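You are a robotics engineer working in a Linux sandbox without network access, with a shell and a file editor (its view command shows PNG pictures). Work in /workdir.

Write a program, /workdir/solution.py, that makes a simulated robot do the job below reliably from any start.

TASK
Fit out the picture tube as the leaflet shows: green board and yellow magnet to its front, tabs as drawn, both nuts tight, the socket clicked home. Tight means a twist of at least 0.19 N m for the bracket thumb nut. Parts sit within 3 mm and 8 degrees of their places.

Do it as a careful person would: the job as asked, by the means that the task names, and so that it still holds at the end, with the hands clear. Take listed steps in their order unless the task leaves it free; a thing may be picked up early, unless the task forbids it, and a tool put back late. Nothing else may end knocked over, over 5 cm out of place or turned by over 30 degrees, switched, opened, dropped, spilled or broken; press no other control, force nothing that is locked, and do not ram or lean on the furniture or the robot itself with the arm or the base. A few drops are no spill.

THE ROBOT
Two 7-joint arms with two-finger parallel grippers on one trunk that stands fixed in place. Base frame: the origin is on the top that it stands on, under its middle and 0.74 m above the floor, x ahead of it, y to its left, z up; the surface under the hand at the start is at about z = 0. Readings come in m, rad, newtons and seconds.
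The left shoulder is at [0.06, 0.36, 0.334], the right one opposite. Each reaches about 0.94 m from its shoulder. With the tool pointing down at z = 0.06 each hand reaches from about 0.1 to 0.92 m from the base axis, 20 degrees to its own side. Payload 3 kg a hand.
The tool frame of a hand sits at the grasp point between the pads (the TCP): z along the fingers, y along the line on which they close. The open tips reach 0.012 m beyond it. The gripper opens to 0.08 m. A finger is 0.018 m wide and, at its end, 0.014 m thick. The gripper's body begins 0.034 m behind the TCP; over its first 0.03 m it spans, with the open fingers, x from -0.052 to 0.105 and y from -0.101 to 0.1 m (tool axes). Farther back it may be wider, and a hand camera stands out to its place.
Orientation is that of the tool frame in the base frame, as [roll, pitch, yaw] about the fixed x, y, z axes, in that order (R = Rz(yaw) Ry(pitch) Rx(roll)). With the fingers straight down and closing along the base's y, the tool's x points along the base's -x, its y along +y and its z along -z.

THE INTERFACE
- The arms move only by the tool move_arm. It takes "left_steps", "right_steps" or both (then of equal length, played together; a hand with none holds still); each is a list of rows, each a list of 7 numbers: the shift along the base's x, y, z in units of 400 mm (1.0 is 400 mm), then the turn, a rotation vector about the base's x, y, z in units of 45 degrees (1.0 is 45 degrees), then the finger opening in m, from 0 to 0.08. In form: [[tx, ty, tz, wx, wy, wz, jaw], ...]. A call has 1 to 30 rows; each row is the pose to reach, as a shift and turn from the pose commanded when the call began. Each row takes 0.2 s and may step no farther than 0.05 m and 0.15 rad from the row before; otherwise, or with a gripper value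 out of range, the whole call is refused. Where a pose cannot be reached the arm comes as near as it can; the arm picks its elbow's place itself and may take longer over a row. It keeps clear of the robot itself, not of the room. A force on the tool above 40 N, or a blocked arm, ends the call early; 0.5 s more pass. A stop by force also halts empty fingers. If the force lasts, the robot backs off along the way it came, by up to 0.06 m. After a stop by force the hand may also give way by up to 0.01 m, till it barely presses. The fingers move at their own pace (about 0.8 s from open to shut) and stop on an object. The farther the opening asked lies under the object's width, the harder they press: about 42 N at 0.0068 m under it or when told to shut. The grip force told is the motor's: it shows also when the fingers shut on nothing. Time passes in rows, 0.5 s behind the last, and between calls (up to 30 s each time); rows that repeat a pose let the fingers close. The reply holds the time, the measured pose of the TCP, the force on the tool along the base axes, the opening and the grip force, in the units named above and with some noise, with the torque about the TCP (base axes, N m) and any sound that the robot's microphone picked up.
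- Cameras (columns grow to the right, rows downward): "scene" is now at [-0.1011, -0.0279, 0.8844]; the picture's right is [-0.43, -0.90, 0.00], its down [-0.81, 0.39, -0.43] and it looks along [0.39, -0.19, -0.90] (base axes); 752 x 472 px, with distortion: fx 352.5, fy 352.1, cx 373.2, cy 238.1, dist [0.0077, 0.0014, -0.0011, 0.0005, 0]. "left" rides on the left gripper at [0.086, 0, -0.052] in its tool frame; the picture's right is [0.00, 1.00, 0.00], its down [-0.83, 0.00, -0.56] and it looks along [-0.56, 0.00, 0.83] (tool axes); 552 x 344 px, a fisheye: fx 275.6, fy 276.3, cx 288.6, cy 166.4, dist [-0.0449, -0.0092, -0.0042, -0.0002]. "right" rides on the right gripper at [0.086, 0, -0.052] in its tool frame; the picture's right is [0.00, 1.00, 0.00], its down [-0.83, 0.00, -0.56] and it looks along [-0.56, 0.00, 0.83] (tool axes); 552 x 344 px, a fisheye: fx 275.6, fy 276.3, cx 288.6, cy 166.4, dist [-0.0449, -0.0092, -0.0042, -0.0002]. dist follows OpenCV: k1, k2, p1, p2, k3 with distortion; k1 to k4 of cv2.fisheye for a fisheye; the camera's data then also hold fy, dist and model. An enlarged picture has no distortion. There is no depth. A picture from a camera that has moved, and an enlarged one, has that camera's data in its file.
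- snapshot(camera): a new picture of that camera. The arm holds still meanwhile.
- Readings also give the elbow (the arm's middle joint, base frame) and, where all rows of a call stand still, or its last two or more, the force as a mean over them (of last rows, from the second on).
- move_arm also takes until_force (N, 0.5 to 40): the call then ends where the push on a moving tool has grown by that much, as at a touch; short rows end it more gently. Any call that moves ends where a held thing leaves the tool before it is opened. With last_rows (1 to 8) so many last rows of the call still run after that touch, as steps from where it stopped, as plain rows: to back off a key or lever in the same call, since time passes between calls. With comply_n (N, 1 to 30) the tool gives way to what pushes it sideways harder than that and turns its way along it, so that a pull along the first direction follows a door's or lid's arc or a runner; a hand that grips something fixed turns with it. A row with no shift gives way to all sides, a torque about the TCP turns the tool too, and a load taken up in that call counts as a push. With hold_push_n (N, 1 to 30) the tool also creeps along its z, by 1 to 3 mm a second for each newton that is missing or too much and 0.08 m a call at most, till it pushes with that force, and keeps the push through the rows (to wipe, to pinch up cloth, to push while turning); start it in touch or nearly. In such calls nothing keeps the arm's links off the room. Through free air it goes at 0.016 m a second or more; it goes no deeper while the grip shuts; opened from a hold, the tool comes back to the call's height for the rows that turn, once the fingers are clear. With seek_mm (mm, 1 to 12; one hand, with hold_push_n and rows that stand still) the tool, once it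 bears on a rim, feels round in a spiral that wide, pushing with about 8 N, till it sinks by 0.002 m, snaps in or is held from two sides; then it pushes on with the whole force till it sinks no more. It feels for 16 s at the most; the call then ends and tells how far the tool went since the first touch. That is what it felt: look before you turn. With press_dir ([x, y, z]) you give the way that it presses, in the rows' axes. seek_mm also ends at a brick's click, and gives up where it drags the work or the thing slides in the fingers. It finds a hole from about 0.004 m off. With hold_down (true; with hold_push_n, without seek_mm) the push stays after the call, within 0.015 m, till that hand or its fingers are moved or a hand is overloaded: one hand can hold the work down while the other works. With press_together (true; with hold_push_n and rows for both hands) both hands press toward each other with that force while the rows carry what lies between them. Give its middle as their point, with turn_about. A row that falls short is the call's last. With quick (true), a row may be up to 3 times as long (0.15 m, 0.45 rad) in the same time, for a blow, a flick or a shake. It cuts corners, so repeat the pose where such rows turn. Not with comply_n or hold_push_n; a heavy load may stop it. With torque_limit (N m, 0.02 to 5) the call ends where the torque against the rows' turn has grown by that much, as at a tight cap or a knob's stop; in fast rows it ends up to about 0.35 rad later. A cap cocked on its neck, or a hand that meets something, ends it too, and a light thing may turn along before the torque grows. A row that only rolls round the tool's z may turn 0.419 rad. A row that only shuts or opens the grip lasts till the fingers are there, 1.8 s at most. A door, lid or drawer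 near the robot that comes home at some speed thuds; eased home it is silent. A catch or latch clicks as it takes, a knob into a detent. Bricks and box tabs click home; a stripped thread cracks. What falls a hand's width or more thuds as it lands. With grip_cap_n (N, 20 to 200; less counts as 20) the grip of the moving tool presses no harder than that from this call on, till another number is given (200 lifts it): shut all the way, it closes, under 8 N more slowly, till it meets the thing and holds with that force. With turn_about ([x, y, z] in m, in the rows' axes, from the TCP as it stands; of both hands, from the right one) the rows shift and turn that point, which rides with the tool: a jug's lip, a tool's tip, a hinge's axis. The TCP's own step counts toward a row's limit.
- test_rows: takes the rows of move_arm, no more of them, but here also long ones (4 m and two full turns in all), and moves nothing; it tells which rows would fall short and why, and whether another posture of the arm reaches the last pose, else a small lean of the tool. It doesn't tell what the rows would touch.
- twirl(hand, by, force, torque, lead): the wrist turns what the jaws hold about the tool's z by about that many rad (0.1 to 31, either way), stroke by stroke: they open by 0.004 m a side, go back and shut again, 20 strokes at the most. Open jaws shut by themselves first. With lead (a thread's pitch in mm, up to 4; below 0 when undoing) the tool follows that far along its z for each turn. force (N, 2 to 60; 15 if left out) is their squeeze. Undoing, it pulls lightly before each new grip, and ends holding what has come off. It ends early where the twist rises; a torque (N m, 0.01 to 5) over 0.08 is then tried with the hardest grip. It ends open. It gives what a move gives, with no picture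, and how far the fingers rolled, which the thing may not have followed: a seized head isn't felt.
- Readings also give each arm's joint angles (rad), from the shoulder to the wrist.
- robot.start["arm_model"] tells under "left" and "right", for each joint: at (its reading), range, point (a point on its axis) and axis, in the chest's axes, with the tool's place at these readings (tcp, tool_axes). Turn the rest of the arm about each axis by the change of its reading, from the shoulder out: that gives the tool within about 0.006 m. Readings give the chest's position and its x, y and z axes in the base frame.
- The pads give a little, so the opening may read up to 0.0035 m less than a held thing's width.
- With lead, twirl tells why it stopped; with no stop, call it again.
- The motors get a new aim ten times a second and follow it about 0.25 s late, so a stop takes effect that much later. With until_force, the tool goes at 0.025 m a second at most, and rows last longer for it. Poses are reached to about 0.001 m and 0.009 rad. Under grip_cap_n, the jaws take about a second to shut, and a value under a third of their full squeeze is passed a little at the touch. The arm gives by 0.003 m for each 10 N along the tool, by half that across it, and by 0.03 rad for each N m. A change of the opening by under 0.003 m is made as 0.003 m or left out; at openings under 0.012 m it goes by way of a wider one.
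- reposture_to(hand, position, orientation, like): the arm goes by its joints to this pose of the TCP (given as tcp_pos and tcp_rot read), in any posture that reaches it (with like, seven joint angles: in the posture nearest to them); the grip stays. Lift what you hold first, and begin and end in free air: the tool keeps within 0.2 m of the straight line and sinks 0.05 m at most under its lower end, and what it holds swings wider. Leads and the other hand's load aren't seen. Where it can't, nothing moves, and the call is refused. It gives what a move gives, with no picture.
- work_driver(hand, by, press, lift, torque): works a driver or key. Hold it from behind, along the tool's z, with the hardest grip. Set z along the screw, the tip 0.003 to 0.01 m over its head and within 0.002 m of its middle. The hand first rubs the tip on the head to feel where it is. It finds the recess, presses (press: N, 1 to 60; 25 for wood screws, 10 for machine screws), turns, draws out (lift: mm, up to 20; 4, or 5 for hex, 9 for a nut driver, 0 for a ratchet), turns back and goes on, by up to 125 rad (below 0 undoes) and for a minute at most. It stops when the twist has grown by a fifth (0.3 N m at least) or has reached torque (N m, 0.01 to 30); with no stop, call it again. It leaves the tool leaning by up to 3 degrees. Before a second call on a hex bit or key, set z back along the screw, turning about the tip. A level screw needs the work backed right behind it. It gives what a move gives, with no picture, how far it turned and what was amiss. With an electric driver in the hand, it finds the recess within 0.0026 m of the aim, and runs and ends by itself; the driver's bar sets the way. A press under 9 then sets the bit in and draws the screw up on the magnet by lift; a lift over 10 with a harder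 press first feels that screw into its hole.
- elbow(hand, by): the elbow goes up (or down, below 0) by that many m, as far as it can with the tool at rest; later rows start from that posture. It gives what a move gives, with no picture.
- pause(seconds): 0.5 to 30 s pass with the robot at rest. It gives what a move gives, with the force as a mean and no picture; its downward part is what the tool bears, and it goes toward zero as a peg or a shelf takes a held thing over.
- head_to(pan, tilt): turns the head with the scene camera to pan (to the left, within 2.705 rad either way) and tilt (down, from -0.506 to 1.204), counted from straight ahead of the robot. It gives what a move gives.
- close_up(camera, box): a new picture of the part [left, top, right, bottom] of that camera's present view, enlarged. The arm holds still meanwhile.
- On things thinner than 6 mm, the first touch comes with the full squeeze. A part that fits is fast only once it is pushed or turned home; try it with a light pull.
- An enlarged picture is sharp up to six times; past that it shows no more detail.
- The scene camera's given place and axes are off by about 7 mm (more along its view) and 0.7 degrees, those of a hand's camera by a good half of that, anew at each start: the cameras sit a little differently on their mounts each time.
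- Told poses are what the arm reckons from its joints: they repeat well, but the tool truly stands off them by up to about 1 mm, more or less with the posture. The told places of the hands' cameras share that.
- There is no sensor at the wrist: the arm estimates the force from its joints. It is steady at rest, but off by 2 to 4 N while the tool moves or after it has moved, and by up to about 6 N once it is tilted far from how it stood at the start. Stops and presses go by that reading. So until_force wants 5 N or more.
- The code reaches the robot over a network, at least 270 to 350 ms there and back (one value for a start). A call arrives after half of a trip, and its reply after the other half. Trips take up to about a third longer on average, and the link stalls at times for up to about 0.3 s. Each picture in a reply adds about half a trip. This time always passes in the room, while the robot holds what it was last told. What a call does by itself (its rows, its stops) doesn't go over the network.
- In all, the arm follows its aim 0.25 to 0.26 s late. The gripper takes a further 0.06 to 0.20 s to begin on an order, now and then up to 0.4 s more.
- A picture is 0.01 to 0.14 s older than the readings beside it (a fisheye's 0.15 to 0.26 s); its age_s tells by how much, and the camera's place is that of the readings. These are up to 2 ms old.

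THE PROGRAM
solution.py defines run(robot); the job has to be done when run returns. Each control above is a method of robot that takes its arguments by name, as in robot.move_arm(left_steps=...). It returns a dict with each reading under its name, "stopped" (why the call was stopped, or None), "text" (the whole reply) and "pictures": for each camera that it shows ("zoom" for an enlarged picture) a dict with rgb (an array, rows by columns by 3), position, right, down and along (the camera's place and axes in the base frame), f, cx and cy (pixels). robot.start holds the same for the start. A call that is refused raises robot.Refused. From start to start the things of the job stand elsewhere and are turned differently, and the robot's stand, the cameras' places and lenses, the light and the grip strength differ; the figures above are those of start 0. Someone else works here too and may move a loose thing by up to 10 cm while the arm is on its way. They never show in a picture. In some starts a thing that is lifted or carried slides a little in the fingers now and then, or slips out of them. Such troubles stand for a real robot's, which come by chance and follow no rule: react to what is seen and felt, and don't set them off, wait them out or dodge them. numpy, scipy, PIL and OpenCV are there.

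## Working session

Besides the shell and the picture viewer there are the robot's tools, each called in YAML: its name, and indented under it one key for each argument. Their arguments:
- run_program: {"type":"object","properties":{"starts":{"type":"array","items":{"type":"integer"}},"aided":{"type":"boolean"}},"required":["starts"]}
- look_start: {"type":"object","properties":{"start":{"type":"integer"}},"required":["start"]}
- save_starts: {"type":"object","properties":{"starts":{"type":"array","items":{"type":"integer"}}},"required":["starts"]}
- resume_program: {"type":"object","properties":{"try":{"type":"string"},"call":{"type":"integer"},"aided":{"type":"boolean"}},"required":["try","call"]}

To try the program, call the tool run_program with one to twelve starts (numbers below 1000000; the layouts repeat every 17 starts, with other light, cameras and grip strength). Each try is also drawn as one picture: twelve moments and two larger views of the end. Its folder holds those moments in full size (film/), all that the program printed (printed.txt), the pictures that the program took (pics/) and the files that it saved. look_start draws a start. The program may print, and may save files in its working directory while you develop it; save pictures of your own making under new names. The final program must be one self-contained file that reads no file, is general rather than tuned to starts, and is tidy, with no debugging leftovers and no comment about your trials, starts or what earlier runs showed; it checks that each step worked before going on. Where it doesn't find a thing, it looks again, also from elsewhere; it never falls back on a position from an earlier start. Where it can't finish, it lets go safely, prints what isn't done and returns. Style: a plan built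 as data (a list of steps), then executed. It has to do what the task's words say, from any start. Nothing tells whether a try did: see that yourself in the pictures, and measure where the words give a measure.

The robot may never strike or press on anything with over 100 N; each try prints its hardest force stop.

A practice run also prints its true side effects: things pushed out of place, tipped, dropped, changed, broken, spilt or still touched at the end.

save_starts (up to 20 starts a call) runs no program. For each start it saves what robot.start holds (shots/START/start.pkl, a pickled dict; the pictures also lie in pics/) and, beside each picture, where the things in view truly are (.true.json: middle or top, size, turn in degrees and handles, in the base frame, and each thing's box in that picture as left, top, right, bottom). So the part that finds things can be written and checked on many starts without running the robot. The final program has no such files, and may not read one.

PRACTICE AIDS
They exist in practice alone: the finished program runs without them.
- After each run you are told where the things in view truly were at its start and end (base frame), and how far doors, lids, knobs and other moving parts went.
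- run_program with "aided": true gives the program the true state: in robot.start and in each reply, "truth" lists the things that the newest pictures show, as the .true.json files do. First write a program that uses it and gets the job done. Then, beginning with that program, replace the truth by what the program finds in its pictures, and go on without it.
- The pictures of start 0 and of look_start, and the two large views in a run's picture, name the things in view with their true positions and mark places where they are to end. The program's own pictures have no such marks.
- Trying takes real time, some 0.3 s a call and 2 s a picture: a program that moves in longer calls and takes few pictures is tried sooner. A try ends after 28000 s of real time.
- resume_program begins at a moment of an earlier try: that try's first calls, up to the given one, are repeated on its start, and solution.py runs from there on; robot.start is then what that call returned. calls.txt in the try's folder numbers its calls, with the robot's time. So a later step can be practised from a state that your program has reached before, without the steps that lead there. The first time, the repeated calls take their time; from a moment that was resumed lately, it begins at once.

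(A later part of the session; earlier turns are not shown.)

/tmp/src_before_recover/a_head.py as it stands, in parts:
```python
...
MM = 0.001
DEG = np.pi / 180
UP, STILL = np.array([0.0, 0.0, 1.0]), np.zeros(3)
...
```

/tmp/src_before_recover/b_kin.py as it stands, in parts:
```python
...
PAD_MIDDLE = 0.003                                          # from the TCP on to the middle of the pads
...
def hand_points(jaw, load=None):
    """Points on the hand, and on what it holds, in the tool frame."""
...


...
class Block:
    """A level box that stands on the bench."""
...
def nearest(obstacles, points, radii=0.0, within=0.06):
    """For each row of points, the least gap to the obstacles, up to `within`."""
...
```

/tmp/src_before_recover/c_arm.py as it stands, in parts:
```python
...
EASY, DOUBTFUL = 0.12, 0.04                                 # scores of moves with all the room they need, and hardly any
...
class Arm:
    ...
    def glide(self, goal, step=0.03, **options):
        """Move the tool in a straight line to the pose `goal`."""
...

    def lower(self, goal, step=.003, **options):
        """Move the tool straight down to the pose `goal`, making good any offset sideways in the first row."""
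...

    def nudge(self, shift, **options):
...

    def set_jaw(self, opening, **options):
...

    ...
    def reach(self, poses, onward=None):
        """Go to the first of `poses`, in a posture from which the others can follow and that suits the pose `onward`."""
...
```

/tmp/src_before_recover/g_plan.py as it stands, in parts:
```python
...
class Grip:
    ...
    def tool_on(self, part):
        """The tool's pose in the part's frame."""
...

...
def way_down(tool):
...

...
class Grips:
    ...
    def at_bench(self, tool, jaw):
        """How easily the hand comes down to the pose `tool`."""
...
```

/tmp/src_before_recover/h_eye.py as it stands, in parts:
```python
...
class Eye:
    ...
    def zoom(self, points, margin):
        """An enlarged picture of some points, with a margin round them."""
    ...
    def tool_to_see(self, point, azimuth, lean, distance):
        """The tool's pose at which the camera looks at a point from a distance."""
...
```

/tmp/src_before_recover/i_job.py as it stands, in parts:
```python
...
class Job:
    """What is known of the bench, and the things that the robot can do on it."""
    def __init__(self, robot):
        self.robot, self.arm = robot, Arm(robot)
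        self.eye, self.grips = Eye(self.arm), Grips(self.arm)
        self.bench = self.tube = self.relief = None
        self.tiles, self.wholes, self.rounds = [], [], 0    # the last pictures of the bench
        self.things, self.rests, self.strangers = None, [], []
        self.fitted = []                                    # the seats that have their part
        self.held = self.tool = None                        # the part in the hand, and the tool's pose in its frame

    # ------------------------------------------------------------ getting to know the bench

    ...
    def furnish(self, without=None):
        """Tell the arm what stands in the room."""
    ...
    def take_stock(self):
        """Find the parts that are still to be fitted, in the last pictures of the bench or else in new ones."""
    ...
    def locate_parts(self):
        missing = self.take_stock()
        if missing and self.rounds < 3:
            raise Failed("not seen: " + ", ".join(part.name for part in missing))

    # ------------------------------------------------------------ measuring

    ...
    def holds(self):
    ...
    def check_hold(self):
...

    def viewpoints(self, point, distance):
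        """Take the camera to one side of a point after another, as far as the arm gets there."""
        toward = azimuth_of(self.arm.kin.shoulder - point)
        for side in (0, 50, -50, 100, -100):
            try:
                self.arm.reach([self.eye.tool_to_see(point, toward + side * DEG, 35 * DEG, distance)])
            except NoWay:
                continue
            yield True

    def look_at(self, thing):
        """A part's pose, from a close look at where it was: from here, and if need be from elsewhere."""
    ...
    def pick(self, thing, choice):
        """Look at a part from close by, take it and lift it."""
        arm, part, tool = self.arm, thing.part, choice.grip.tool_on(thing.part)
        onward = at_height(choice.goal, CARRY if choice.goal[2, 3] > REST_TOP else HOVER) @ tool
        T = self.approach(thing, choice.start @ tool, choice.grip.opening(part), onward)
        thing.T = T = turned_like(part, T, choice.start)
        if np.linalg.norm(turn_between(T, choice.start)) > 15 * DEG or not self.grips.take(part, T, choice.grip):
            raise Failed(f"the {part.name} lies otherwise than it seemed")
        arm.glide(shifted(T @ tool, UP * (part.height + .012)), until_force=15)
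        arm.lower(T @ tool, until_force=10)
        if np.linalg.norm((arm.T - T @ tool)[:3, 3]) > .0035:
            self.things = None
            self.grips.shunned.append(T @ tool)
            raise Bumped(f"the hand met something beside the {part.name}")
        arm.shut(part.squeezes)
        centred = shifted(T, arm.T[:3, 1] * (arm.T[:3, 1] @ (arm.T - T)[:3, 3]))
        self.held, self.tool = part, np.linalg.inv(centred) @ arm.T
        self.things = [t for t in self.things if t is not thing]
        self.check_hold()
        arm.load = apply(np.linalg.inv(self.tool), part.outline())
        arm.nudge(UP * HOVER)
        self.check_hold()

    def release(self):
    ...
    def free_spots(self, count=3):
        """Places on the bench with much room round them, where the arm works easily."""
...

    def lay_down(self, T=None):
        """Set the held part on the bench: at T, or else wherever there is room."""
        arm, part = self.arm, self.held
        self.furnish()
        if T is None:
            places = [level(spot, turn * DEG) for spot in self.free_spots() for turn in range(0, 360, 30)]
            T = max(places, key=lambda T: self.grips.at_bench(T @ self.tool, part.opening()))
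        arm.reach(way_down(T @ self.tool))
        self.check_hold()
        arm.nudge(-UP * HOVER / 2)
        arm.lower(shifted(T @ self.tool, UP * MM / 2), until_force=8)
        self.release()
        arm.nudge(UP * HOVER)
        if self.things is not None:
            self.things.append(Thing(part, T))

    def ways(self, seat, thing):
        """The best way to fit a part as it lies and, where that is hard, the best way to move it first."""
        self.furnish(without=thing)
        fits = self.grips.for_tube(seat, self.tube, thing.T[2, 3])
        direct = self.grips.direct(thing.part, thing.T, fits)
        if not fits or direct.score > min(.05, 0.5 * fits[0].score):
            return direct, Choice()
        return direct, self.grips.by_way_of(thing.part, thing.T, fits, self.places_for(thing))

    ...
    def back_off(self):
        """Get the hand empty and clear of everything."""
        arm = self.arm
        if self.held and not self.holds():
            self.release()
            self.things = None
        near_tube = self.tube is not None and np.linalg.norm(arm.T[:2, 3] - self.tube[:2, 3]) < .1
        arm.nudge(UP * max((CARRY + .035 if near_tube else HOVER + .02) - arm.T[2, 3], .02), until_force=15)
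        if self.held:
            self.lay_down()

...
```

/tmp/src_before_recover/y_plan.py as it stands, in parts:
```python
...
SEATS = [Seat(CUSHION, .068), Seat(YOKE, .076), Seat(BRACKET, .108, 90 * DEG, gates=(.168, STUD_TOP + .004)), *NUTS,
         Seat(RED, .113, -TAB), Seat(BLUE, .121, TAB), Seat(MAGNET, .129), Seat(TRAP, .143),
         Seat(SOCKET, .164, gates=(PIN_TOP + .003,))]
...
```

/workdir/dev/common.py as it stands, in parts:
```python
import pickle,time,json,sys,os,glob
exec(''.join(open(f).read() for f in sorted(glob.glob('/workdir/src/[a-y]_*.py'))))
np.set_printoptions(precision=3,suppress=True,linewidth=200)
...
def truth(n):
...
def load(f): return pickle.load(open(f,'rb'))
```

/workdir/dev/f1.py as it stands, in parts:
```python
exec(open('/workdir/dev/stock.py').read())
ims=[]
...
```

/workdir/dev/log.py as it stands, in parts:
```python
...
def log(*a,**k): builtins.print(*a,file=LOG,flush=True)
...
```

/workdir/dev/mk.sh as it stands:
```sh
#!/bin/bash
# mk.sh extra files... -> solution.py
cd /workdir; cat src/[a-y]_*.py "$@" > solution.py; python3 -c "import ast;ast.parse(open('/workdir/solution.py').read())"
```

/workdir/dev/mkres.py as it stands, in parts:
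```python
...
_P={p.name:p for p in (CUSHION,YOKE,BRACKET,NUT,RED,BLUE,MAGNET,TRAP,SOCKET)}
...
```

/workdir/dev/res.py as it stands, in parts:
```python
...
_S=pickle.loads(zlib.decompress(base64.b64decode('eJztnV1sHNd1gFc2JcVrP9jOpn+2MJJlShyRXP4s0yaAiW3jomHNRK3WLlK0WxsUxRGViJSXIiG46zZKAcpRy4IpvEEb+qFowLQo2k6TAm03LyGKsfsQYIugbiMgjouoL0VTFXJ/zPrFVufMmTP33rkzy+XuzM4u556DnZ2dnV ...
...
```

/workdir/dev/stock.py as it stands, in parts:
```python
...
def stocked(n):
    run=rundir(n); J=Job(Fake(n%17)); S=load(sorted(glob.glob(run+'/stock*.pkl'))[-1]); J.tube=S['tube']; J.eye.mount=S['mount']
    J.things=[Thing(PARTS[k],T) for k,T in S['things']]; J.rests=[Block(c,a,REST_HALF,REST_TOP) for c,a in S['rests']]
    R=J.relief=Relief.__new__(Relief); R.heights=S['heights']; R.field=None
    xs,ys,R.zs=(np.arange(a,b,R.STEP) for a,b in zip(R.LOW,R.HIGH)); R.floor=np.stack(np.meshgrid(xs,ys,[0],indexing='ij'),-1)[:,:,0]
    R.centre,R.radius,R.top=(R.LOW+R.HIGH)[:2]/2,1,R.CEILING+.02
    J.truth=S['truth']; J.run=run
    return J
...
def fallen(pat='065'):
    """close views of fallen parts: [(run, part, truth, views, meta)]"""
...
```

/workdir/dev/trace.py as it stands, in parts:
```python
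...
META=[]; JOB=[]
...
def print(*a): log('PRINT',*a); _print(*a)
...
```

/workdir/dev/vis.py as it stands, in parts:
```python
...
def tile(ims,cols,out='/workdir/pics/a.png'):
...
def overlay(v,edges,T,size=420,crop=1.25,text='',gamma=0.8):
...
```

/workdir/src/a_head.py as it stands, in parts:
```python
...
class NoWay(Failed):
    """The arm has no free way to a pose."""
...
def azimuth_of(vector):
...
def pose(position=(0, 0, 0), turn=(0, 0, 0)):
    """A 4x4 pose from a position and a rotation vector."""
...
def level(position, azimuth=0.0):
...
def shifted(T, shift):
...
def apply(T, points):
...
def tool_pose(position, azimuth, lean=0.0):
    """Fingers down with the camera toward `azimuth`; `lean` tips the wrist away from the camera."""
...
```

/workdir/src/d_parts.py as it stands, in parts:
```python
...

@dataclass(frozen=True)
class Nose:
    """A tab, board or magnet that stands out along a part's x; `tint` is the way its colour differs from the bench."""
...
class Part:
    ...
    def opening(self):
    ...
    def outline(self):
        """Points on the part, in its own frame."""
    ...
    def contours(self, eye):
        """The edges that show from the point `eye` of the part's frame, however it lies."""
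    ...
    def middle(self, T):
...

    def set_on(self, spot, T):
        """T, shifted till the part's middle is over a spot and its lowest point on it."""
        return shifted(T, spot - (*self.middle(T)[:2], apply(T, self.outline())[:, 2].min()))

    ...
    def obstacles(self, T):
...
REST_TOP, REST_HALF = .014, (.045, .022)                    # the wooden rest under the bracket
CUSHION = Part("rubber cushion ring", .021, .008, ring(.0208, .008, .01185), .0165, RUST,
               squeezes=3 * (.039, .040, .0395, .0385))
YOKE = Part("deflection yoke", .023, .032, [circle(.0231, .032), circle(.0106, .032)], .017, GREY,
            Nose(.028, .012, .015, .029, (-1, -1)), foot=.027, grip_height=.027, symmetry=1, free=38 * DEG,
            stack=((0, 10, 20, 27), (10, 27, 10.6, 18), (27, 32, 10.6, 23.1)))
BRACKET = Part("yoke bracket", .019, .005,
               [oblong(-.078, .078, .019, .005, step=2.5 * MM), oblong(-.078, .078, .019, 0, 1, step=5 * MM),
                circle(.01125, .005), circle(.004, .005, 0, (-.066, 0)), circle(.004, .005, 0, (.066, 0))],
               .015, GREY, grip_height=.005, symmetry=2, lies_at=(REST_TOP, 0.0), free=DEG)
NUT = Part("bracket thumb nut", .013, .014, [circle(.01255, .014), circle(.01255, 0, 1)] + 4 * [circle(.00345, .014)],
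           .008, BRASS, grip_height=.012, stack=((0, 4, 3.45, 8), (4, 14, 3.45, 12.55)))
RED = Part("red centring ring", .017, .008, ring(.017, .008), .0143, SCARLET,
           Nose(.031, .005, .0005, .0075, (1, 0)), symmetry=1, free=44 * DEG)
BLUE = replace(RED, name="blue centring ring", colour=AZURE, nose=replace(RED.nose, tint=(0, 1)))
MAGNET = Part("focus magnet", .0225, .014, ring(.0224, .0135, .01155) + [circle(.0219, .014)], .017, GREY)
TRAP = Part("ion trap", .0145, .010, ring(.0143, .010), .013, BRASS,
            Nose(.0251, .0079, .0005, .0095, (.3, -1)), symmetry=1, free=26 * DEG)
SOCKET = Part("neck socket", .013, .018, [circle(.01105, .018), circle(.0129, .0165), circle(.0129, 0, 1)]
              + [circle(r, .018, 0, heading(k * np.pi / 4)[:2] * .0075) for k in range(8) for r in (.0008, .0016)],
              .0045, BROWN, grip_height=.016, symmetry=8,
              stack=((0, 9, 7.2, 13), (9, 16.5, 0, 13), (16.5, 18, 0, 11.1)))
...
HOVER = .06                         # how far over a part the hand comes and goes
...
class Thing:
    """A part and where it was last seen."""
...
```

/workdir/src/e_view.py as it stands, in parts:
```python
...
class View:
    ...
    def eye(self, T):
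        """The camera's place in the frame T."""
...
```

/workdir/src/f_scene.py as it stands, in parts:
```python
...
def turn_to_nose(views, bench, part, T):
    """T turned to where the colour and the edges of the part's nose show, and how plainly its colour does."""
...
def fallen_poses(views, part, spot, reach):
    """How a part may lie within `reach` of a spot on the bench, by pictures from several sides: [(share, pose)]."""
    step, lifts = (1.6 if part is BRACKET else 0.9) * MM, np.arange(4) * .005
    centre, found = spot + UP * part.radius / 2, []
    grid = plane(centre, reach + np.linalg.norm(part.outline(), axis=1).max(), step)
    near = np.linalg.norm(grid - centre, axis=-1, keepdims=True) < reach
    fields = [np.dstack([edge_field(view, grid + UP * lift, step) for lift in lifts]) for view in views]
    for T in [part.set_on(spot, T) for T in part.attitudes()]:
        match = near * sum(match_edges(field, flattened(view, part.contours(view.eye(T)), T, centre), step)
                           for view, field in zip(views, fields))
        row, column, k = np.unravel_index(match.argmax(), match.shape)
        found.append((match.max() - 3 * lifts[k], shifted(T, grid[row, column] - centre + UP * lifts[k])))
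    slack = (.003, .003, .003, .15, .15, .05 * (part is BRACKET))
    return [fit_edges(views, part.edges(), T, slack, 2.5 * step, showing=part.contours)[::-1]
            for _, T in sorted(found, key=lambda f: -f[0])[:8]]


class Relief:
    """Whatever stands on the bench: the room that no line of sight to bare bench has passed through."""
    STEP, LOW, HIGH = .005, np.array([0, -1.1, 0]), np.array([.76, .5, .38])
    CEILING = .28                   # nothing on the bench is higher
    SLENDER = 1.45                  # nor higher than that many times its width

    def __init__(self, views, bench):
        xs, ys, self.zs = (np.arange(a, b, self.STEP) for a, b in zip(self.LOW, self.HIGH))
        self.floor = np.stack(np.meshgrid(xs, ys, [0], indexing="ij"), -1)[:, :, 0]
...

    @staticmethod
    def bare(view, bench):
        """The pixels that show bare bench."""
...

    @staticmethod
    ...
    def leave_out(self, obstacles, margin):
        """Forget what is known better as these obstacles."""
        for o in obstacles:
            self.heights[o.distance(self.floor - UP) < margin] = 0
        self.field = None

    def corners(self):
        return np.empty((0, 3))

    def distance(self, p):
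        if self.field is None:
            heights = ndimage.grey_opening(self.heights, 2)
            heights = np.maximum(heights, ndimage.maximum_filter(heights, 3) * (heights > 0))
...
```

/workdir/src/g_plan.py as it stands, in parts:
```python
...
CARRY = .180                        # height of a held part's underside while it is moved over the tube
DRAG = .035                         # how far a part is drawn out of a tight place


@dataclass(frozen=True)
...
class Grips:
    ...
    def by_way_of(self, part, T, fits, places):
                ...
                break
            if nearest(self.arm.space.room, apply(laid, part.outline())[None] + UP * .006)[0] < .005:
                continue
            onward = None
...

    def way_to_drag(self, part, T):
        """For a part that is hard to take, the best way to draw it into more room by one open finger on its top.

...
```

View /workdir/pics/a.png

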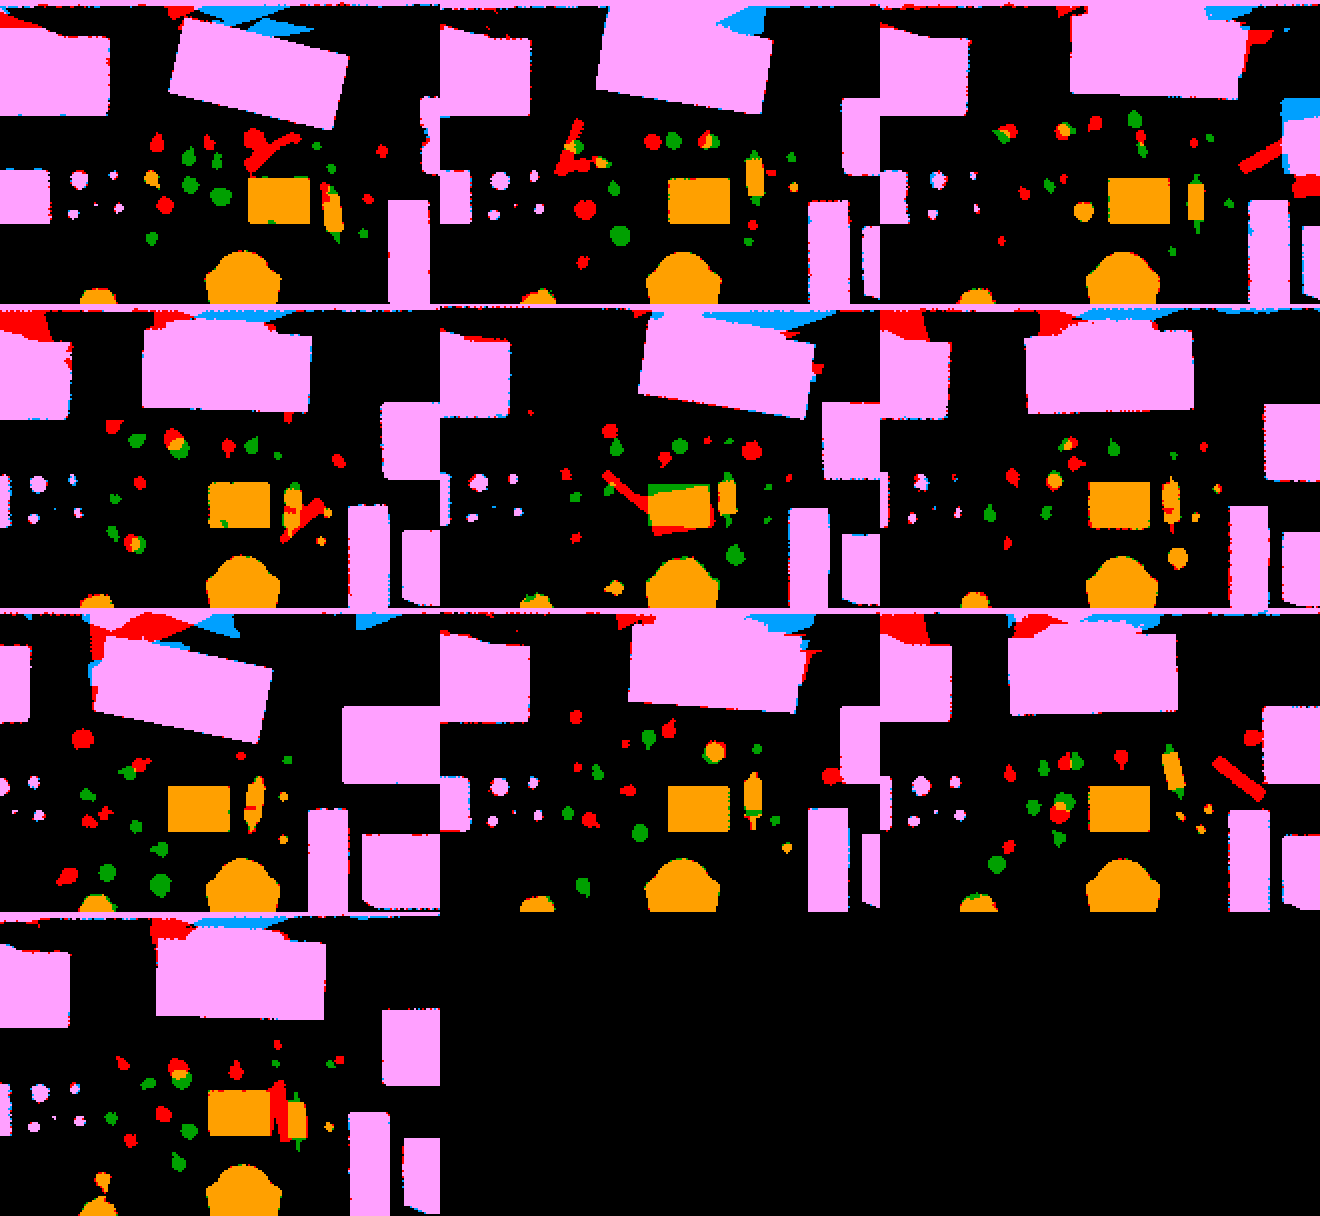

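```bash
cd /workdir; cat > /tmp/ed.py <<'E'
def sub(f,a,b,n=1):
    f='/workdir/src/'+f+'.py' if '/' not in f else f
    s=open(f).read(); assert s.count(a)>=1,(f,a); open(f,'w').write(s.replace(a,b,n))
E
python3 - <<'E'
exec(open('/tmp/ed.py').read())
sub('f_scene','''            self.heights[o.distance(self.floor - UP) < margin] = 0
        self.field = None
''','''            self.heights[o.distance(self.floor - UP) < margin] = 0
            self.taken[o.distance(self.floor - UP) < margin / 3] = False
        self.field = None

    def news(self, earlier):
        """The spots where something lies that an earlier relief doesn't have."""
        patches, n = ndimage.label(ndimage.binary_opening(self.taken & ~earlier.taken, np.ones((3, 3))))
        return [self.floor[patches == k + 1].mean(0) for k in range(n)]
''')
sub('g_plan','''DRAG = .035                         # how far a part is drawn out of a tight place
''','''DRAG = .035                         # how far a part is drawn out of a tight place
LOW_LEANS = np.array([-25, -10, 5, 20, 35, 45, 52]) * DEG   # at these the hand gets down to the bench
''')
sub('g_plan','''@dataclass
class Choice:''','''def off_bench(tool, jaw):
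    """The pose `tool`, raised as far as it takes to keep the hand off the bench."""
    return shifted(tool, UP * max(0, MM - apply(tool, hand_points(jaw))[:, 2].min()))


def righting_lean(tool):
    """For a tool's pose in a part's frame: the lean that sets the part most nearly upright, and the tilt left."""
    lean = np.arctan2(tool[2, 0], -tool[2, 2])
    best = np.clip(lean, LOW_LEANS[0], LOW_LEANS[-1])
    return best, abs(lean - best)


@dataclass
class Choice:''')
sub('g_plan','''    @staticmethod
    def way_in(''','''    def room_for(self, part, T):
        return nearest(self.arm.space.room, apply(T, part.outline())[None] + UP * .006)[0] > .005

    @staticmethod
    def way_in(''')
sub('g_plan','''            if nearest(self.arm.space.room, apply(laid, part.outline())[None] + UP * .006)[0] < .005:
''','''            if not self.room_for(part, laid):
''')
sub('g_plan','''    def way_to_drag(self''','''    def way_to_right(self, part, T):
        """The best pose of the tool to take a part that leans or has tipped over, so that it can be set upright."""
        turns = azimuth_of(T[:3, 0 if part is BRACKET else 2]) + np.arange(0, 360, 10) * DEG
        best = Choice()
        for turn, lean, slide in product(turns, LOW_LEANS, np.arange(-3, 4) * .022 if part is BRACKET else (0,)):
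            pads = apply(T, np.array([slide, 0, max(part.grip_height, part.height / 2)]))
            wanted = tool_pose(pads, turn, lean) @ pose((0, 0, -PAD_MIDDLE))
            to_nose, _, askew = np.arcsin(abs(wanted[:3, 1] @ T[:3, :3]) * 0.999)
            if to_nose < part.free and askew < 30 * DEG:
                tool = off_bench(wanted, part.opening())
                left = righting_lean(np.linalg.inv(T) @ tool)[1]
                worth = np.exp(-2 * (left + askew) - 0.5 * abs(lean - 10 * DEG) - 50 * (tool - wanted)[2, 3] - 4 * abs(slide))
                if worth * EASY > best.score:
                    best = max(best, Choice(worth * min(EASY, self.at_bench(tool, part.opening())), start=tool), key=lambda c: c.score)
        return best

    def way_to_drag(self''')
J='i_job'
sub(J,'''        self.bench = self.tube = self.relief = None
''','''        self.bench = self.tube = None
        self.relief = self.clutter = None                   # what stands on the bench, and what did at first
''')
sub(J,'''# the part in the hand, and the tool's pose in its frame
''','''# the part in the hand, and the tool's pose in its frame
        self.lost = {}                                      # where the hand was when it lost a part
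''')
sub(J,'''        missing = self.take_stock()
''','''        missing, self.clutter = self.take_stock(), self.relief
''')
sub(J,'''    def viewpoints(self, point, distance):
        """Take the camera to one side of a point after another, as far as the arm gets there."""
        toward = azimuth_of(self.arm.kin.shoulder - point)
        for side in (0, 50, -50, 100, -100):
            try:
                self.arm.reach([self.eye.tool_to_see(point, toward + side * DEG, 35 * DEG, distance)])
''','''    def viewpoints(self, point, distance, leans=(35,)):
        """Take the camera to one side of a point after another, as far as the arm gets there."""
        toward = azimuth_of(self.arm.kin.shoulder - point)
        for lean, side in product(leans, (0, 55, -55, 110, -110, 180)):
            try:
                self.arm.reach([self.eye.tool_to_see(point, toward + side * DEG, lean * DEG, distance)])
''')
sub(J,'''        arm, part, tool = self.arm, thing.part, choice.grip.tool_on(thing.part)
''','''        part, tool = thing.part, choice.grip.tool_on(thing.part)
''')
sub(J,'''        arm.glide(shifted(T @ tool, UP * (part.height + .012)), until_force=15)
        arm.lower(T @ tool, until_force=10)
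        if np.linalg.norm((arm.T - T @ tool)[:3, 3]) > .0035:
            self.things = None
            self.grips.shunned.append(T @ tool)
''','''        self.grasp(thing, T @ tool)

    def grasp(self, thing, tool):
        """Come down to the pose `tool`, take a part and lift it."""
        arm, part, T = self.arm, thing.part, thing.T
        arm.glide(shifted(tool, UP * (part.height + .012)), until_force=15)
        arm.lower(tool, until_force=10)
        if np.linalg.norm((arm.T - tool)[:3, 3]) > .0035:
            self.things = None
            self.grips.shunned.append(tool)
''')
s=open('/workdir/src/i_job.py').read(); a=s.index('    def lay_down('); b=s.index('    def ways(')
s=s[:a]+'''    def place_to_lay(self):
        """A pose on the bench for the held part: with room round it, and as nearly upright as the hand can bring it."""
        part, lean, places = self.held, righting_lean(self.tool)[0], []
        for spot, turn in product(self.free_spots(), range(0, 360, 30)):
            T = part.set_on(spot, tool_pose(STILL, turn * DEG, lean) @ np.linalg.inv(self.tool))
            tool = off_bench(T @ self.tool, part.opening())
            places.append((self.grips.room_for(part, T) * self.grips.at_bench(tool, part.opening()), tool))
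        return max(places, key=lambda place: place[0])[1] @ np.linalg.inv(self.tool)

    def lay_down(self, T=None):
        """Set the held part on the bench, at T or else wherever there is room; gives it as a thing that lies there."""
        arm, part = self.arm, self.held
        self.furnish()
        T = self.place_to_lay() if T is None else T
        arm.reach(way_down(T @ self.tool))
        self.check_hold()
        arm.nudge(-UP * HOVER / 2)
        arm.lower(shifted(T @ self.tool, UP * MM / 2), until_force=8)
        self.release()
        arm.nudge(UP * HOVER)
        thing = Thing(part, part.settled(T))
        if self.things is not None:
            self.things.append(thing)
        return thing

    def examine(self, part, spot):
        """How a part that has fallen lies near a spot, by pictures from three sides: its pose, or None."""
        size, spot = part.size(), spot * (1, 1, 0)
        self.furnish()
        views = [self.eye.zoom(spot[None], 2.5 * size) for _ in islice(self.viewpoints(spot, .18 + size, (8, 55, 30)), 3)]
        return find_fallen(views, self.bench, part, spot) if views else None

    def set_upright(self, thing):
        """Take a part that leans or has tipped over, and lay it down anew till it lies as it should."""
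        part = thing.part
        for _ in range(5):
            if np.allclose(thing.T[2], part.settled(thing.T)[2], atol=(.06, .06, .06, .002)):
                thing.T = part.settled(thing.T)
                thing.T = part.settled(self.look_at(thing))
                return
            self.furnish(without=thing)
            choice = self.grips.way_to_right(part, thing.T)
            if not choice.score:
                break
            self.arm.set_jaw(part.opening())
            self.arm.reach(way_down(choice.start))
            self.grasp(thing, choice.start)
            thing = self.lay_down()
            T = self.examine(part, thing.T[:3, 3])
            thing.T = thing.T if T is None else T
        self.things = None
        raise NoWay(f"the {part.name} can't be set upright")

    def recover(self, part):
        """Look closely at whatever may be a part that has fallen, and see that it lies as it should."""
        seen, near = [t for t in self.things if t.part is part], self.lost.get(part, self.tube[:3, 3])
        for thing in seen:
            T = self.examine(part, thing.T[:3, 3])
            if T is not None:
                thing.T = T
                self.set_upright(thing)
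        if len(seen) < sum(seat.part is part for seat in SEATS if seat not in self.fitted):
            for spot in sorted(self.relief.news(self.clutter), key=lambda spot: np.linalg.norm(spot - near))[:4]:
                T = self.examine(part, spot)
                if T is not None:
                    self.things.append(Thing(part, T))
                    self.relief.leave_out(part.obstacles(T), .012)
                    self.set_upright(self.things[-1])
                    break
        self.lost.pop(part, None)

'''+s[b:]
open('/workdir/src/i_job.py','w').write(s)
sub(J,'''            self.take_stock()
        for _ in range(5):
''','''            self.take_stock()
        if part in self.lost or not any(t.part is part for t in self.things):
            self.recover(part)
        for _ in range(5):
''')
sub(J,'''        if self.held and not self.holds():
            self.release()
            self.things = None
''','''        if self.held and not self.holds():
            self.lost[self.held], self.things = arm.T[:3, 3], None
            self.release()
''')
sub('d_parts','''    def set_on(self''','''    def size(self):
        return np.linalg.norm(self.outline() - UP * self.height / 2, axis=1).max()

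    def settled(self, T):
        """The pose near T in which the part lies as it should."""
        return level((*self.middle(T)[:2], min(self.lies_at, key=lambda z: abs(z - T[2, 3]))), azimuth_of(T[:3, 0]))

    def set_on(self''')
sub('f_scene',"reach + np.linalg.norm(part.outline(), axis=1).max(), step)","reach + part.size(), step)")
sub('f_scene','''class Relief:''','''def find_fallen(views, bench, part, spot):
    share, T = max(fallen_poses(views, part, spot, .8 * part.size()), key=lambda f: f[0])
    if part.nose:
        T = turn_to_nose(views, bench, part, T)[0]
    return T if share > 0.4 else None


class Relief:''')
E
cat > dev/x4.py <<'E'

# ---------------------------------------------------------------- views of fallen parts
def views_of_all(job):
    job.things=None; job.tiles=[]; missing=job.take_stock(); log('MISSING',[p.name for p in missing])
    log('NEWS',job.relief.news(job.clutter))
    tr=[t for t in job.robot.truth.values() if t['name'] in _P]
    rng=np.random.default_rng(0)
    for t in sorted(tr,key=lambda t:t['centre'][1]):
        part=_P[t['name']]
        if not (3<t['tilt'] or rng.random()<.4): continue
        spot=np.r_[t['centre'][:2]+rng.normal(0,part.size()/5,2),0]; job.furnish(); size=part.size()
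        for _ in islice(job.viewpoints(spot,.18+size,(8,55,30)),3):
            job.eye.zoom(spot[None],2.5*size); META[-1].update(part=part.name,t=t,spot=spot)
PLAN=PLAN[:4]+[('views',views_of_all)]
E
python3 - <<'E'
exec(open('/tmp/ed.py').read())
sub('/workdir/dev/mkres.py',"R.CEILING+.02\nJob","R.CEILING+.02; R.taken=R.heights>0; J.clutter=R\nJob")
sub('/workdir/dev/stock.py',"R.field=None","R.field=None; R.taken=R.heights>0; J.clutter=R",5)
E
cat /tmp/simA.txt
```

```text
0 n=12 L=6.8 bad=0 45s [] []
1 n=12 L=7.4 bad=0 85s ['nut L1.1 x0.16 z0.19', 'sock L1.4 x0.26 z0.39'] []
2 n=14 L=7.8 bad=0 88s ['brac L1.2 x0.14 z0.41'] ["the arm can't get there"]
3 n=12 L=7.6 bad=0 39s ['nut L1.2 x0.16 z0.27', 'ring L1.1 x0.07 z0.21'] []
4 n=11 L=5.5 bad=1 71s [] []
5 n=14 L=7.3 bad=0 40s ['yoke L1.1 x0.13 z0.24'] []
6 n=15 L=9.3 bad=0 53s ['brac L1.1 x0.21 z0.40', 'ring L1.3 x0.08 z0.30', 'ring L0.8 x0.26 z0.34'] []
7 n=14 L=7.4 bad=0 51s ['brac L0.8 x0.26 z0.35'] []
8 n=13 L=7.1 bad=0 79s ['brac L0.9 x0.26 z0.41'] []
9 n=13 L=6.3 bad=0 34s [] []
10 n=12 L=5.9 bad=0 20s ['yoke L1.0 x0.18 z0.25'] []
11 n=11 L=5.7 bad=0 20s [] []
```

```bash
cd /workdir; sed -n '1,3p;194,196p' runs/065_start1003/calls.txt | cut -c1-200; grep -h DROPPED runs/065_*/log.txt; grep -n "#194 \|#193 \|#195 " runs/065_start1003/log.txt | cut -c1-150; nproc
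```

```text
1 4.1 s move_arm
2 6.1 s reposture_to
3 6.5 s snapshot
194 415.2 s move_arm
195 416.9 s move_arm
196 419.7 s reposture_to
DROPPED call 207
DROPPED call 194
DROPPED call 202
DROPPED call 165
DROPPED call 209
DROPPED call 169
DROPPED call 194
DROPPED call 179
DROPPED call 177
DROPPED call 162
568:   #193 move_a t=414 (1.3) p=[0.2886, -0.6345, 0.0753] w=0.0422 g=0 F=[-0.2, -1.2, -0.8] Tz=-0.15 
569:   #194 move_a t=415 (1.0) p=[0.2897, -0.6343, 0.126] w=0.0422 g=0 F=[-0.8, -0.5, 0.5] Tz=-0.09 
573:   #195 move_a t=417 (1.4) p=[0.2896, -0.6344, 0.1258] w=0.0799 g=0 F=[-0.7, -0.5, 0.5] Tz=-0.09 
2
```

```bash
cd /workdir; cat > dev/mkres.py <<'E'
# mkres.py RUN:step[:last[:call]] ... -> dev/res.py (the state is chosen by the robot's time at the resumed call)
import sys,pickle,base64,zlib,os,glob,numpy as np
ALL={}
for arg in sys.argv[1:]:
    run,k,last,call=(arg.split(':')+['',''])[:4]; d='/workdir/runs/%s/'%run
    S=pickle.load(open(d+'state_%s.pkl'%k,'rb')); S.pop('truth',None); call=int(call or S['call'])
    S['first'],S['last']=int(k),int(last or 99)
    t=[float(l.split()[1]) for l in open(d+'calls.txt') if l.split()[0]==str(call)][0]; ALL[t]=S; print(run,'call',call,'time',t)
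open('/workdir/dev/res.py','w').write('''
import base64,zlib
_ALL=pickle.loads(zlib.decompress(base64.b64decode(%r))); _S={}
_P={p.name:p for p in (CUSHION,YOKE,BRACKET,NUT,RED,BLUE,MAGNET,TRAP,SOCKET)}
_new2=Job.__init__
def _res(J,robot):
    st=robot.start=dict(robot.start); st['arm_model']=_AM; st['pictures']={'right':robot.snapshot(camera='right')['pictures']['right']}; robot.n=0
    _S.update(_ALL[min(_ALL,key=lambda t:abs(t-st['time_s']))])
    _new2(J,robot); S=_S; J.tube=S['tube']; J.eye.mount=S['mount']; J.bench=S['bench']; J.fitted=SEATS[:S['fitted']]; J.arm.jaw=min(.08,J.arm.width); J.rounds=1
    J.things=[Thing(_P[k],T) for k,T in S['things']]; J.rests=[Block(c,a,REST_HALF,REST_TOP) for c,a in S['rests']]
    R=J.relief=Relief.__new__(Relief); R.heights=S['heights'].astype(float); R.field=None
    xs,ys,R.zs=(np.arange(a,b,R.STEP) for a,b in zip(R.LOW,R.HIGH)); R.floor=np.stack(np.meshgrid(xs,ys,[0],indexing='ij'),-1)[:,:,0]
    R.centre,R.radius,R.top=(R.LOW+R.HIGH)[:2]/2,1,R.CEILING+.02; R.taken=R.heights>0; J.clutter=R
Job.__init__=_res
_AM=%r
_att=attempt
def attempt(job,name,*a):
    k=[i for i,s in enumerate(PLAN) if s[0]==name and tuple(s[1:])==a]
    return True if k and not _S['first']<=k[0]<=_S['last'] else _att(job,name,*a)
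'''%(base64.b64encode(zlib.compress(pickle.dumps(ALL))).decode(),pickle.load(open('/workdir/shots/1/start.pkl','rb'))['arm_model']))
E
python3 dev/mkres.py 065_start1003:4::194 065_start1014:4::165 065_start1015:4::209 065_start1001:4::207 065_start50:4::162 065_start35:4::194 && dev/mk.sh dev/log.py dev/trace.py dev/res.py dev/x4.py
```

```text
065_start1003 call 194 time 415.2
065_start1014 call 165 time 332.3
065_start1015 call 209 time 464.5
065_start1001 call 207 time 450.7
065_start50 call 162 time 327.6
065_start35 call 194 time 406.0
```

resume_program:
  try: "065_start1003"
  call: 194
  aided: true

```text
start 1003: the program ran to its end; ended at 522 s after 50 calls; force stops 0; side effects: none; picture: runs/066_start1003/film.png
truly, at the start (base frame, m): rubber cushion ring middle [0.406, -0.336, 0.004], turned 113.0 degrees; deflection yoke middle [0.171, -0.202, 0.016], turned -148.0 degrees; yoke bracket middle [0.314, -0.539, 0.017], turned 4.0 degrees; red centring ring middle [0.399, -0.429, 0.004], turned -141.0 degrees; blue centring ring middle [0.391, -0.087, 0.004], turned -178.0 degrees; focus magnet middle [0.29, -0.191, 0.007], turned -97.0 degrees; ion trap middle [0.351, -0.162, 0.005], turned -19.0 degrees; bracket thumb nut middle [0.156, -0.523, 0.007], turned -157.0 degrees; bracket thumb nut middle [0.29, -0.636, 0.007], turned -96.0 degrees; neck socket middle [0.364, -0.63, 0.009], turned -165.0 degrees; picture tube leaflet middle [0.594, -0.362, 0.133], turned -99.0 degrees; bracket rest middle [0.314, -0.539, 0.007], turned -86.0 degrees; picture tube middle [0.257, -0.4, 0.086], turned -90.0 degrees; detent star middle [0.32, 0.01, 0.006], turned -90.0 degrees; turret leaflet middle [0.564, 0.23, 0.133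], turned -90.0 degrees; tall glass tube middle [0.229, -0.698, 0.053], turned -90.0 degrees
truly, at the end (base frame, m): rubber cushion ring middle [0.404, -0.284, 0.004], turned 135.0 degrees; deflection yoke middle [0.237, -0.115, 0.016], turned 121.0 degrees; yoke bracket middle [0.391, -0.082, 0.008], turned -2.0 degrees; red centring ring middle [0.408, -0.416, 0.004], turned 70.0 degrees; blue centring ring middle [0.343, -0.093, 0.004], turned -179.0 degrees; focus magnet middle [0.112, -0.114, 0.007], turned -91.0 degrees; ion trap middle [0.354, -0.151, 0.005], turned 146.0 degrees; bracket thumb nut middle [0.152, -0.523, 0.007], turned -148.0 degrees; bracket thumb nut middle [0.289, -0.635, 0.007], turned -96.0 degrees; neck socket middle [0.419, -0.639, 0.009], turned -120.0 degrees; detent star middle [0.32, 0.01, 0.006], turned -90.0 degrees; channel knob middle [0.24, -0.005, 0.01], turned -90.0 degrees; nylon collar middle [0.25, 0.055, 0.005], turned -90.0 degrees; retaining plate middle [0.31, 0.095, 0.007], turned -90.0 degrees; turret thumb nut middle [0.225, 0.11, 0.007], turned -90.0 degrees; picture tube middle [0.257, -0.4, 0.086], turned -90.0 degrees
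The picture tube is fitted out.
```

resume_program:
  try: "065_start1014"
  call: 165
  aided: true

```text
start 1014: the program ran to its end; ended at 512 s after 91 calls; force stops 0; side effects: none; picture: runs/067_start1014/film.png
truly, at the start (base frame, m): rubber cushion ring middle [0.157, -0.099, 0.004], turned 14.0 degrees; deflection yoke middle [0.397, -0.2, 0.016], turned 121.0 degrees; yoke bracket middle [0.249, -0.482, 0.017], turned -4.0 degrees; red centring ring middle [0.405, -0.385, 0.004], turned 57.0 degrees; blue centring ring middle [0.417, -0.097, 0.004], turned 31.0 degrees; focus magnet middle [0.275, -0.048, 0.007], turned -100.0 degrees; ion trap middle [0.186, -0.036, 0.005], turned -62.0 degrees; bracket thumb nut middle [0.167, -0.555, 0.007], turned -102.0 degrees; bracket thumb nut middle [0.238, -0.57, 0.007], turned -74.0 degrees; neck socket middle [0.379, -0.446, 0.009], turned -141.0 degrees; picture tube leaflet middle [0.587, -0.318, 0.133], turned -92.0 degrees; picture tube middle [0.257, -0.35, 0.086], turned -90.0 degrees; bracket rest middle [0.249, -0.482, 0.007], turned -94.0 degrees; tall glass tube middle [0.229, -0.648, 0.053], turned -90.0 degrees; yellow coil can middle [0.177, -0.648, 0.037], turned -90.0 degrees; black metal tube middle [0.229, -0.698, 0.036], turned -90.0 degrees
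truly, at the end (base frame, m): rubber cushion ring middle [0.155, -0.097, 0.004], turned 15.0 degrees; deflection yoke middle [0.415, -0.197, 0.016], turned -180.0 degrees; yoke bracket middle [0.331, -0.453, 0.008], turned -88.0 degrees; red centring ring middle [0.375, -0.352, 0.004], turned 73.0 degrees; blue centring ring middle [0.454, -0.04, 0.004], turned 35.0 degrees; focus magnet middle [0.312, -0.115, 0.007], turned -130.0 degrees; ion trap middle [0.365, -0.599, 0.005], turned -51.0 degrees; neck socket middle [0.463, -0.458, 0.013], turned -65.0 degrees; detent star middle [0.32, 0.06, 0.006], turned -90.0 degrees; channel knob middle [0.24, 0.045, 0.01], turned -90.0 degrees; retaining plate middle [0.31, 0.145, 0.007], turned -90.0 degrees; nylon collar middle [0.25, 0.105, 0.005], turned -90.0 degrees; picture tube leaflet middle [0.587, -0.318, 0.133], turned -92.0 degrees; turret thumb nut middle [0.225, 0.16, 0.007], turned -90.0 degrees; turret leaflet middle [0.564, 0.28, 0.133], turned -90.0 degrees; brown channel strip middle [0.324, 0.4, 0.039], turned -90.0 degrees
The picture tube is fitted out.
```

resume_program:
  try: "065_start1015"
  call: 209
  aided: true

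```text
start 1015: the program ran to its end; ended at 565 s after 54 calls; force stops 0; side effects: none; picture: runs/068_start1015/film.png
truly, at the start (base frame, m): rubber cushion ring middle [0.402, -0.352, 0.004], turned 114.0 degrees; deflection yoke middle [0.132, -0.493, 0.016], turned 146.0 degrees; yoke bracket middle [0.275, -0.472, 0.017], turned 3.0 degrees; red centring ring middle [0.4, -0.195, 0.004], turned 91.0 degrees; blue centring ring middle [0.05, -0.19, 0.004], turned -170.0 degrees; focus magnet middle [0.276, -0.097, 0.007], turned -62.0 degrees; ion trap middle [0.295, -0.177, 0.005], turned 54.0 degrees; bracket thumb nut middle [0.221, -0.571, 0.007], turned -97.0 degrees; bracket thumb nut middle [0.415, -0.474, 0.007], turned 105.0 degrees; neck socket middle [0.302, -0.573, 0.009], turned -59.0 degrees; picture tube leaflet middle [0.592, -0.467, 0.133], turned -98.0 degrees; picture tube middle [0.257, -0.35, 0.086], turned -90.0 degrees; bracket rest middle [0.275, -0.472, 0.007], turned -87.0 degrees; tall glass tube middle [0.229, -0.648, 0.053], turned -90.0 degrees; yellow coil can middle [0.177, -0.648, 0.037], turned -90.0 degrees; black metal tube middle [0.229, -0.698, 0.036], turned -90.0 degrees
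truly, at the end (base frame, m): rubber cushion ring middle [0.438, -0.18, 0.004], turned 155.0 degrees; deflection yoke middle [0.401, -0.541, 0.016], turned 37.0 degrees; yoke bracket middle [0.279, -0.21, 0.008], turned 49.0 degrees; red centring ring middle [0.367, -0.315, 0.004], turned -103.0 degrees; blue centring ring middle [0.05, -0.19, 0.004], turned -170.0 degrees; focus magnet middle [0.18, -0.101, 0.007], turned -42.0 degrees; ion trap middle [0.329, -0.071, 0.005], turned 113.0 degrees; bracket thumb nut middle [0.439, -0.016, 0.007], turned 152.0 degrees; bracket thumb nut middle [0.415, -0.42, 0.007], turned -36.0 degrees; channel knob middle [0.24, 0.045, 0.01], turned -90.0 degrees; detent star middle [0.32, 0.06, 0.006], turned -90.0 degrees; nylon collar middle [0.25, 0.105, 0.005], turned -90.0 degrees; retaining plate middle [0.31, 0.145, 0.007], turned -90.0 degrees; turret thumb nut middle [0.225, 0.16, 0.007], turned -90.0 degrees; picture tube middle [0.242, -0.355, 0.086], turned -79.0 degrees; turret drum middle [0.27, 0.28, 0.081], turned -90.0 degrees
The picture tube is fitted out.
```

resume_program:
  try: "065_start1001"
  call: 207
  aided: true

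```text
start 1001: the program ran to its end; ended at 593 s after 70 calls; force stops 0; side effects: pt bracket was dropped, not set down; pt focus was dropped, not set down; pt yoke was dropped, not set down; picture: runs/069_start1001/film.png
truly, at the start (base frame, m): rubber cushion ring middle [0.294, -0.23, 0.004], turned 54.0 degrees; deflection yoke middle [0.266, -0.306, 0.016], turned -91.0 degrees; yoke bracket middle [0.224, -0.584, 0.017], turned 7.0 degrees; red centring ring middle [0.306, -0.137, 0.004], turned -54.0 degrees; blue centring ring middle [0.366, -0.227, 0.004], turned 73.0 degrees; focus magnet middle [0.166, -0.137, 0.007], turned -115.0 degrees; ion trap middle [0.353, -0.296, 0.005], turned 81.0 degrees; bracket thumb nut middle [0.336, -0.581, 0.007], turned -172.0 degrees; bracket thumb nut middle [0.174, -0.661, 0.007], turned -92.0 degrees; neck socket middle [0.391, -0.546, 0.009], turned -86.0 degrees; picture tube middle [0.257, -0.45, 0.086], turned -90.0 degrees; turret leaflet middle [0.564, 0.18, 0.133], turned -90.0 degrees; picture tube leaflet middle [0.568, -0.4, 0.133], turned -103.0 degrees; bracket rest middle [0.224, -0.584, 0.007], turned -83.0 degrees; detent star middle [0.32, -0.04, 0.006], turned -90.0 degrees; tall glass tube middle [0.229, -0.748, 0.053], turned -90.0 degrees
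truly, at the end (base frame, m): rubber cushion ring middle [0.244, -0.166, 0.004], turned 64.0 degrees; deflection yoke middle [0.407, -0.388, 0.016], turned -97.0 degrees; yoke bracket middle [0.381, -0.432, 0.013], turned 127.0 degrees; red centring ring middle [0.306, -0.137, 0.004], turned -54.0 degrees; blue centring ring middle [0.4, -0.147, 0.004], turned 81.0 degrees; focus magnet middle [0.375, -0.703, 0.007], turned -25.0 degrees; ion trap middle [0.399, -0.275, 0.005], turned 110.0 degrees; bracket thumb nut middle [0.259, -0.67, 0.007], turned 57.0 degrees; neck socket middle [0.41, -0.494, 0.009], turned -29.0 degrees; channel knob middle [0.24, -0.055, 0.01], turned -90.0 degrees; detent star middle [0.32, -0.04, 0.006], turned -90.0 degrees; nylon collar middle [0.25, 0.005, 0.005], turned -90.0 degrees; retaining plate middle [0.31, 0.045, 0.007], turned -90.0 degrees; turret thumb nut middle [0.225, 0.06, 0.007], turned -90.0 degrees; picture tube middle [0.257, -0.45, 0.086], turned -90.0 degrees; turret drum middle [0.27, 0.18, 0.081], turned -90.0 degrees
The picture tube is fitted out.
```

resume_program:
  try: "065_start50"
  call: 162
  aided: true

```text
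start 50: the program ran to its end; ended at 457 s after 61 calls; force stops 0; side effects: none; picture: runs/070_start50/film.png
truly, at the start (base frame, m): rubber cushion ring middle [0.211, -0.224, 0.004], turned 96.0 degrees; deflection yoke middle [0.341, -0.207, 0.016], turned -11.0 degrees; yoke bracket middle [0.238, -0.493, 0.017], turned 1.0 degrees; red centring ring middle [0.087, -0.011, 0.004], turned -76.0 degrees; blue centring ring middle [0.137, -0.194, 0.004], turned 114.0 degrees; focus magnet middle [0.249, -0.037, 0.007], turned -99.0 degrees; ion trap middle [0.33, -0.124, 0.005], turned -153.0 degrees; bracket thumb nut middle [0.22, -0.573, 0.007], turned -60.0 degrees; bracket thumb nut middle [0.378, -0.442, 0.007], turned -87.0 degrees; neck socket middle [0.375, -0.579, 0.009], turned -58.0 degrees; picture tube middle [0.257, -0.35, 0.086], turned -90.0 degrees; bracket rest middle [0.238, -0.493, 0.007], turned -89.0 degrees; tall glass tube middle [0.229, -0.648, 0.053], turned -90.0 degrees; turret leaflet middle [0.564, 0.28, 0.133], turned -90.0 degrees; yellow coil can middle [0.177, -0.648, 0.037], turned -90.0 degrees; picture tube leaflet middle [0.585, -0.355, 0.133], turned -92.0 degrees
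truly, at the end (base frame, m): rubber cushion ring middle [0.258, -0.163, 0.004], turned 67.0 degrees; deflection yoke middle [0.361, -0.202, 0.016], turned 140.0 degrees; yoke bracket middle [0.245, -0.443, 0.009], turned -4.0 degrees; red centring ring middle [0.087, -0.011, 0.004], turned -76.0 degrees; blue centring ring middle [0.416, -0.336, 0.004], turned 89.0 degrees; focus magnet middle [0.194, -0.084, 0.007], turned -59.0 degrees; ion trap middle [0.381, -0.06, 0.005], turned 118.0 degrees; bracket thumb nut middle [0.422, -0.447, 0.007], turned 19.0 degrees; neck socket middle [0.38, -0.603, 0.009], turned -32.0 degrees; detent star middle [0.32, 0.06, 0.006], turned -90.0 degrees; channel knob middle [0.24, 0.045, 0.01], turned -90.0 degrees; nylon collar middle [0.25, 0.105, 0.005], turned -90.0 degrees; retaining plate middle [0.31, 0.145, 0.007], turned -90.0 degrees; turret thumb nut middle [0.225, 0.16, 0.007], turned -90.0 degrees; picture tube middle [0.257, -0.35, 0.086], turned -90.0 degrees; turret drum middle [0.27, 0.28, 0.081], turned -90.0 degrees
The picture tube is fitted out.
```

```bash
cd /workdir; grep -h "MISSING\|NEWS" runs/06[6-9]_*/log.txt runs/070_*/log.txt | cut -c1-400; cat > dev/f2.py <<'E'
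exec(open('/workdir/dev/stock.py').read())
F=sum([fallen(p) for p in sys.argv[1].split(',')],[]); ims=[]
for run,part,t,views,m in F:
    if len(sys.argv)>2 and not any(w in part.name for w in sys.argv[2:]): continue
    t0=time.time(); R=sorted(fallen_poses(views,part,m['spot'],.8*part.size()),key=lambda f:-f[0])
    def d(s,T): return '%.2f/%.0f/z%.1f/e%.1f'%(s,np.degrees(np.arccos(T[2,2])),1000*apply(T,part.outline())[:,2].min(),1000*np.linalg.norm(part.middle(T)-t['centre']))
    print(run[-9:],part.name[-8:],'tilt',t['tilt'],len(views),'%.0fs'%(time.time()-t0),[d(*r) for r in R[:5]],flush=True)
    T=R[0][1]
    for v in views[:2]:
        e=part.contours(v.eye(T)).copy(); e[:,2]=v.eye(T)/np.linalg.norm(v.eye(T)); ims.append(overlay(v,e,T,size=220,text=run[-4:]))
tile(ims,6)
E
OMP_NUM_THREADS=1 python3 dev/f2.py 066,067,068,069,070
```

```text
MISSING ['blue centring ring']
NEWS [array([0.225, 0.32 , 0.   ]), array([0.7   , 0.3897, 0.    ])]
MISSING ['neck socket']
NEWS [array([0.222, 0.368, 0.   ]), array([0.32 , 0.365, 0.   ]), array([0.7115, 0.2792, 0.    ]), array([ 0.7212, -0.1718,  0.    ])]
MISSING []
NEWS [array([0.227, 0.373, 0.   ]), array([ 0.5963, -0.6967,  0.    ]), array([0.67  , 0.1325, 0.    ]), array([ 0.68 , -0.625,  0.   ]), array([0.708 , 0.3673, 0.    ]), array([ 0.735 , -0.2475,  0.    ])]
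MISSING ['neck socket']
NEWS [array([0.5575, 0.4762, 0.    ]), array([0.6909, 0.3731, 0.    ]), array([ 0.7298, -0.1992,  0.    ])]
MISSING []
NEWS [array([0.217, 0.368, 0.   ]), array([ 0.7143, -0.1739,  0.    ]), array([0.7086, 0.3958, 0.    ]), array([0.73  , 0.1575, 0.    ])]Traceback (most recent call last):
  File "/workdir/dev/f2.py", line 2, in <module>
    F=sum([fallen(p) for p in sys.argv[1].split(',')],[]); ims=[]
           ~~~~~~^^^
  File "<string>", line 61, in fallen
  File "<string>", line 45, in metas
AssertionError: (23, 22)
```

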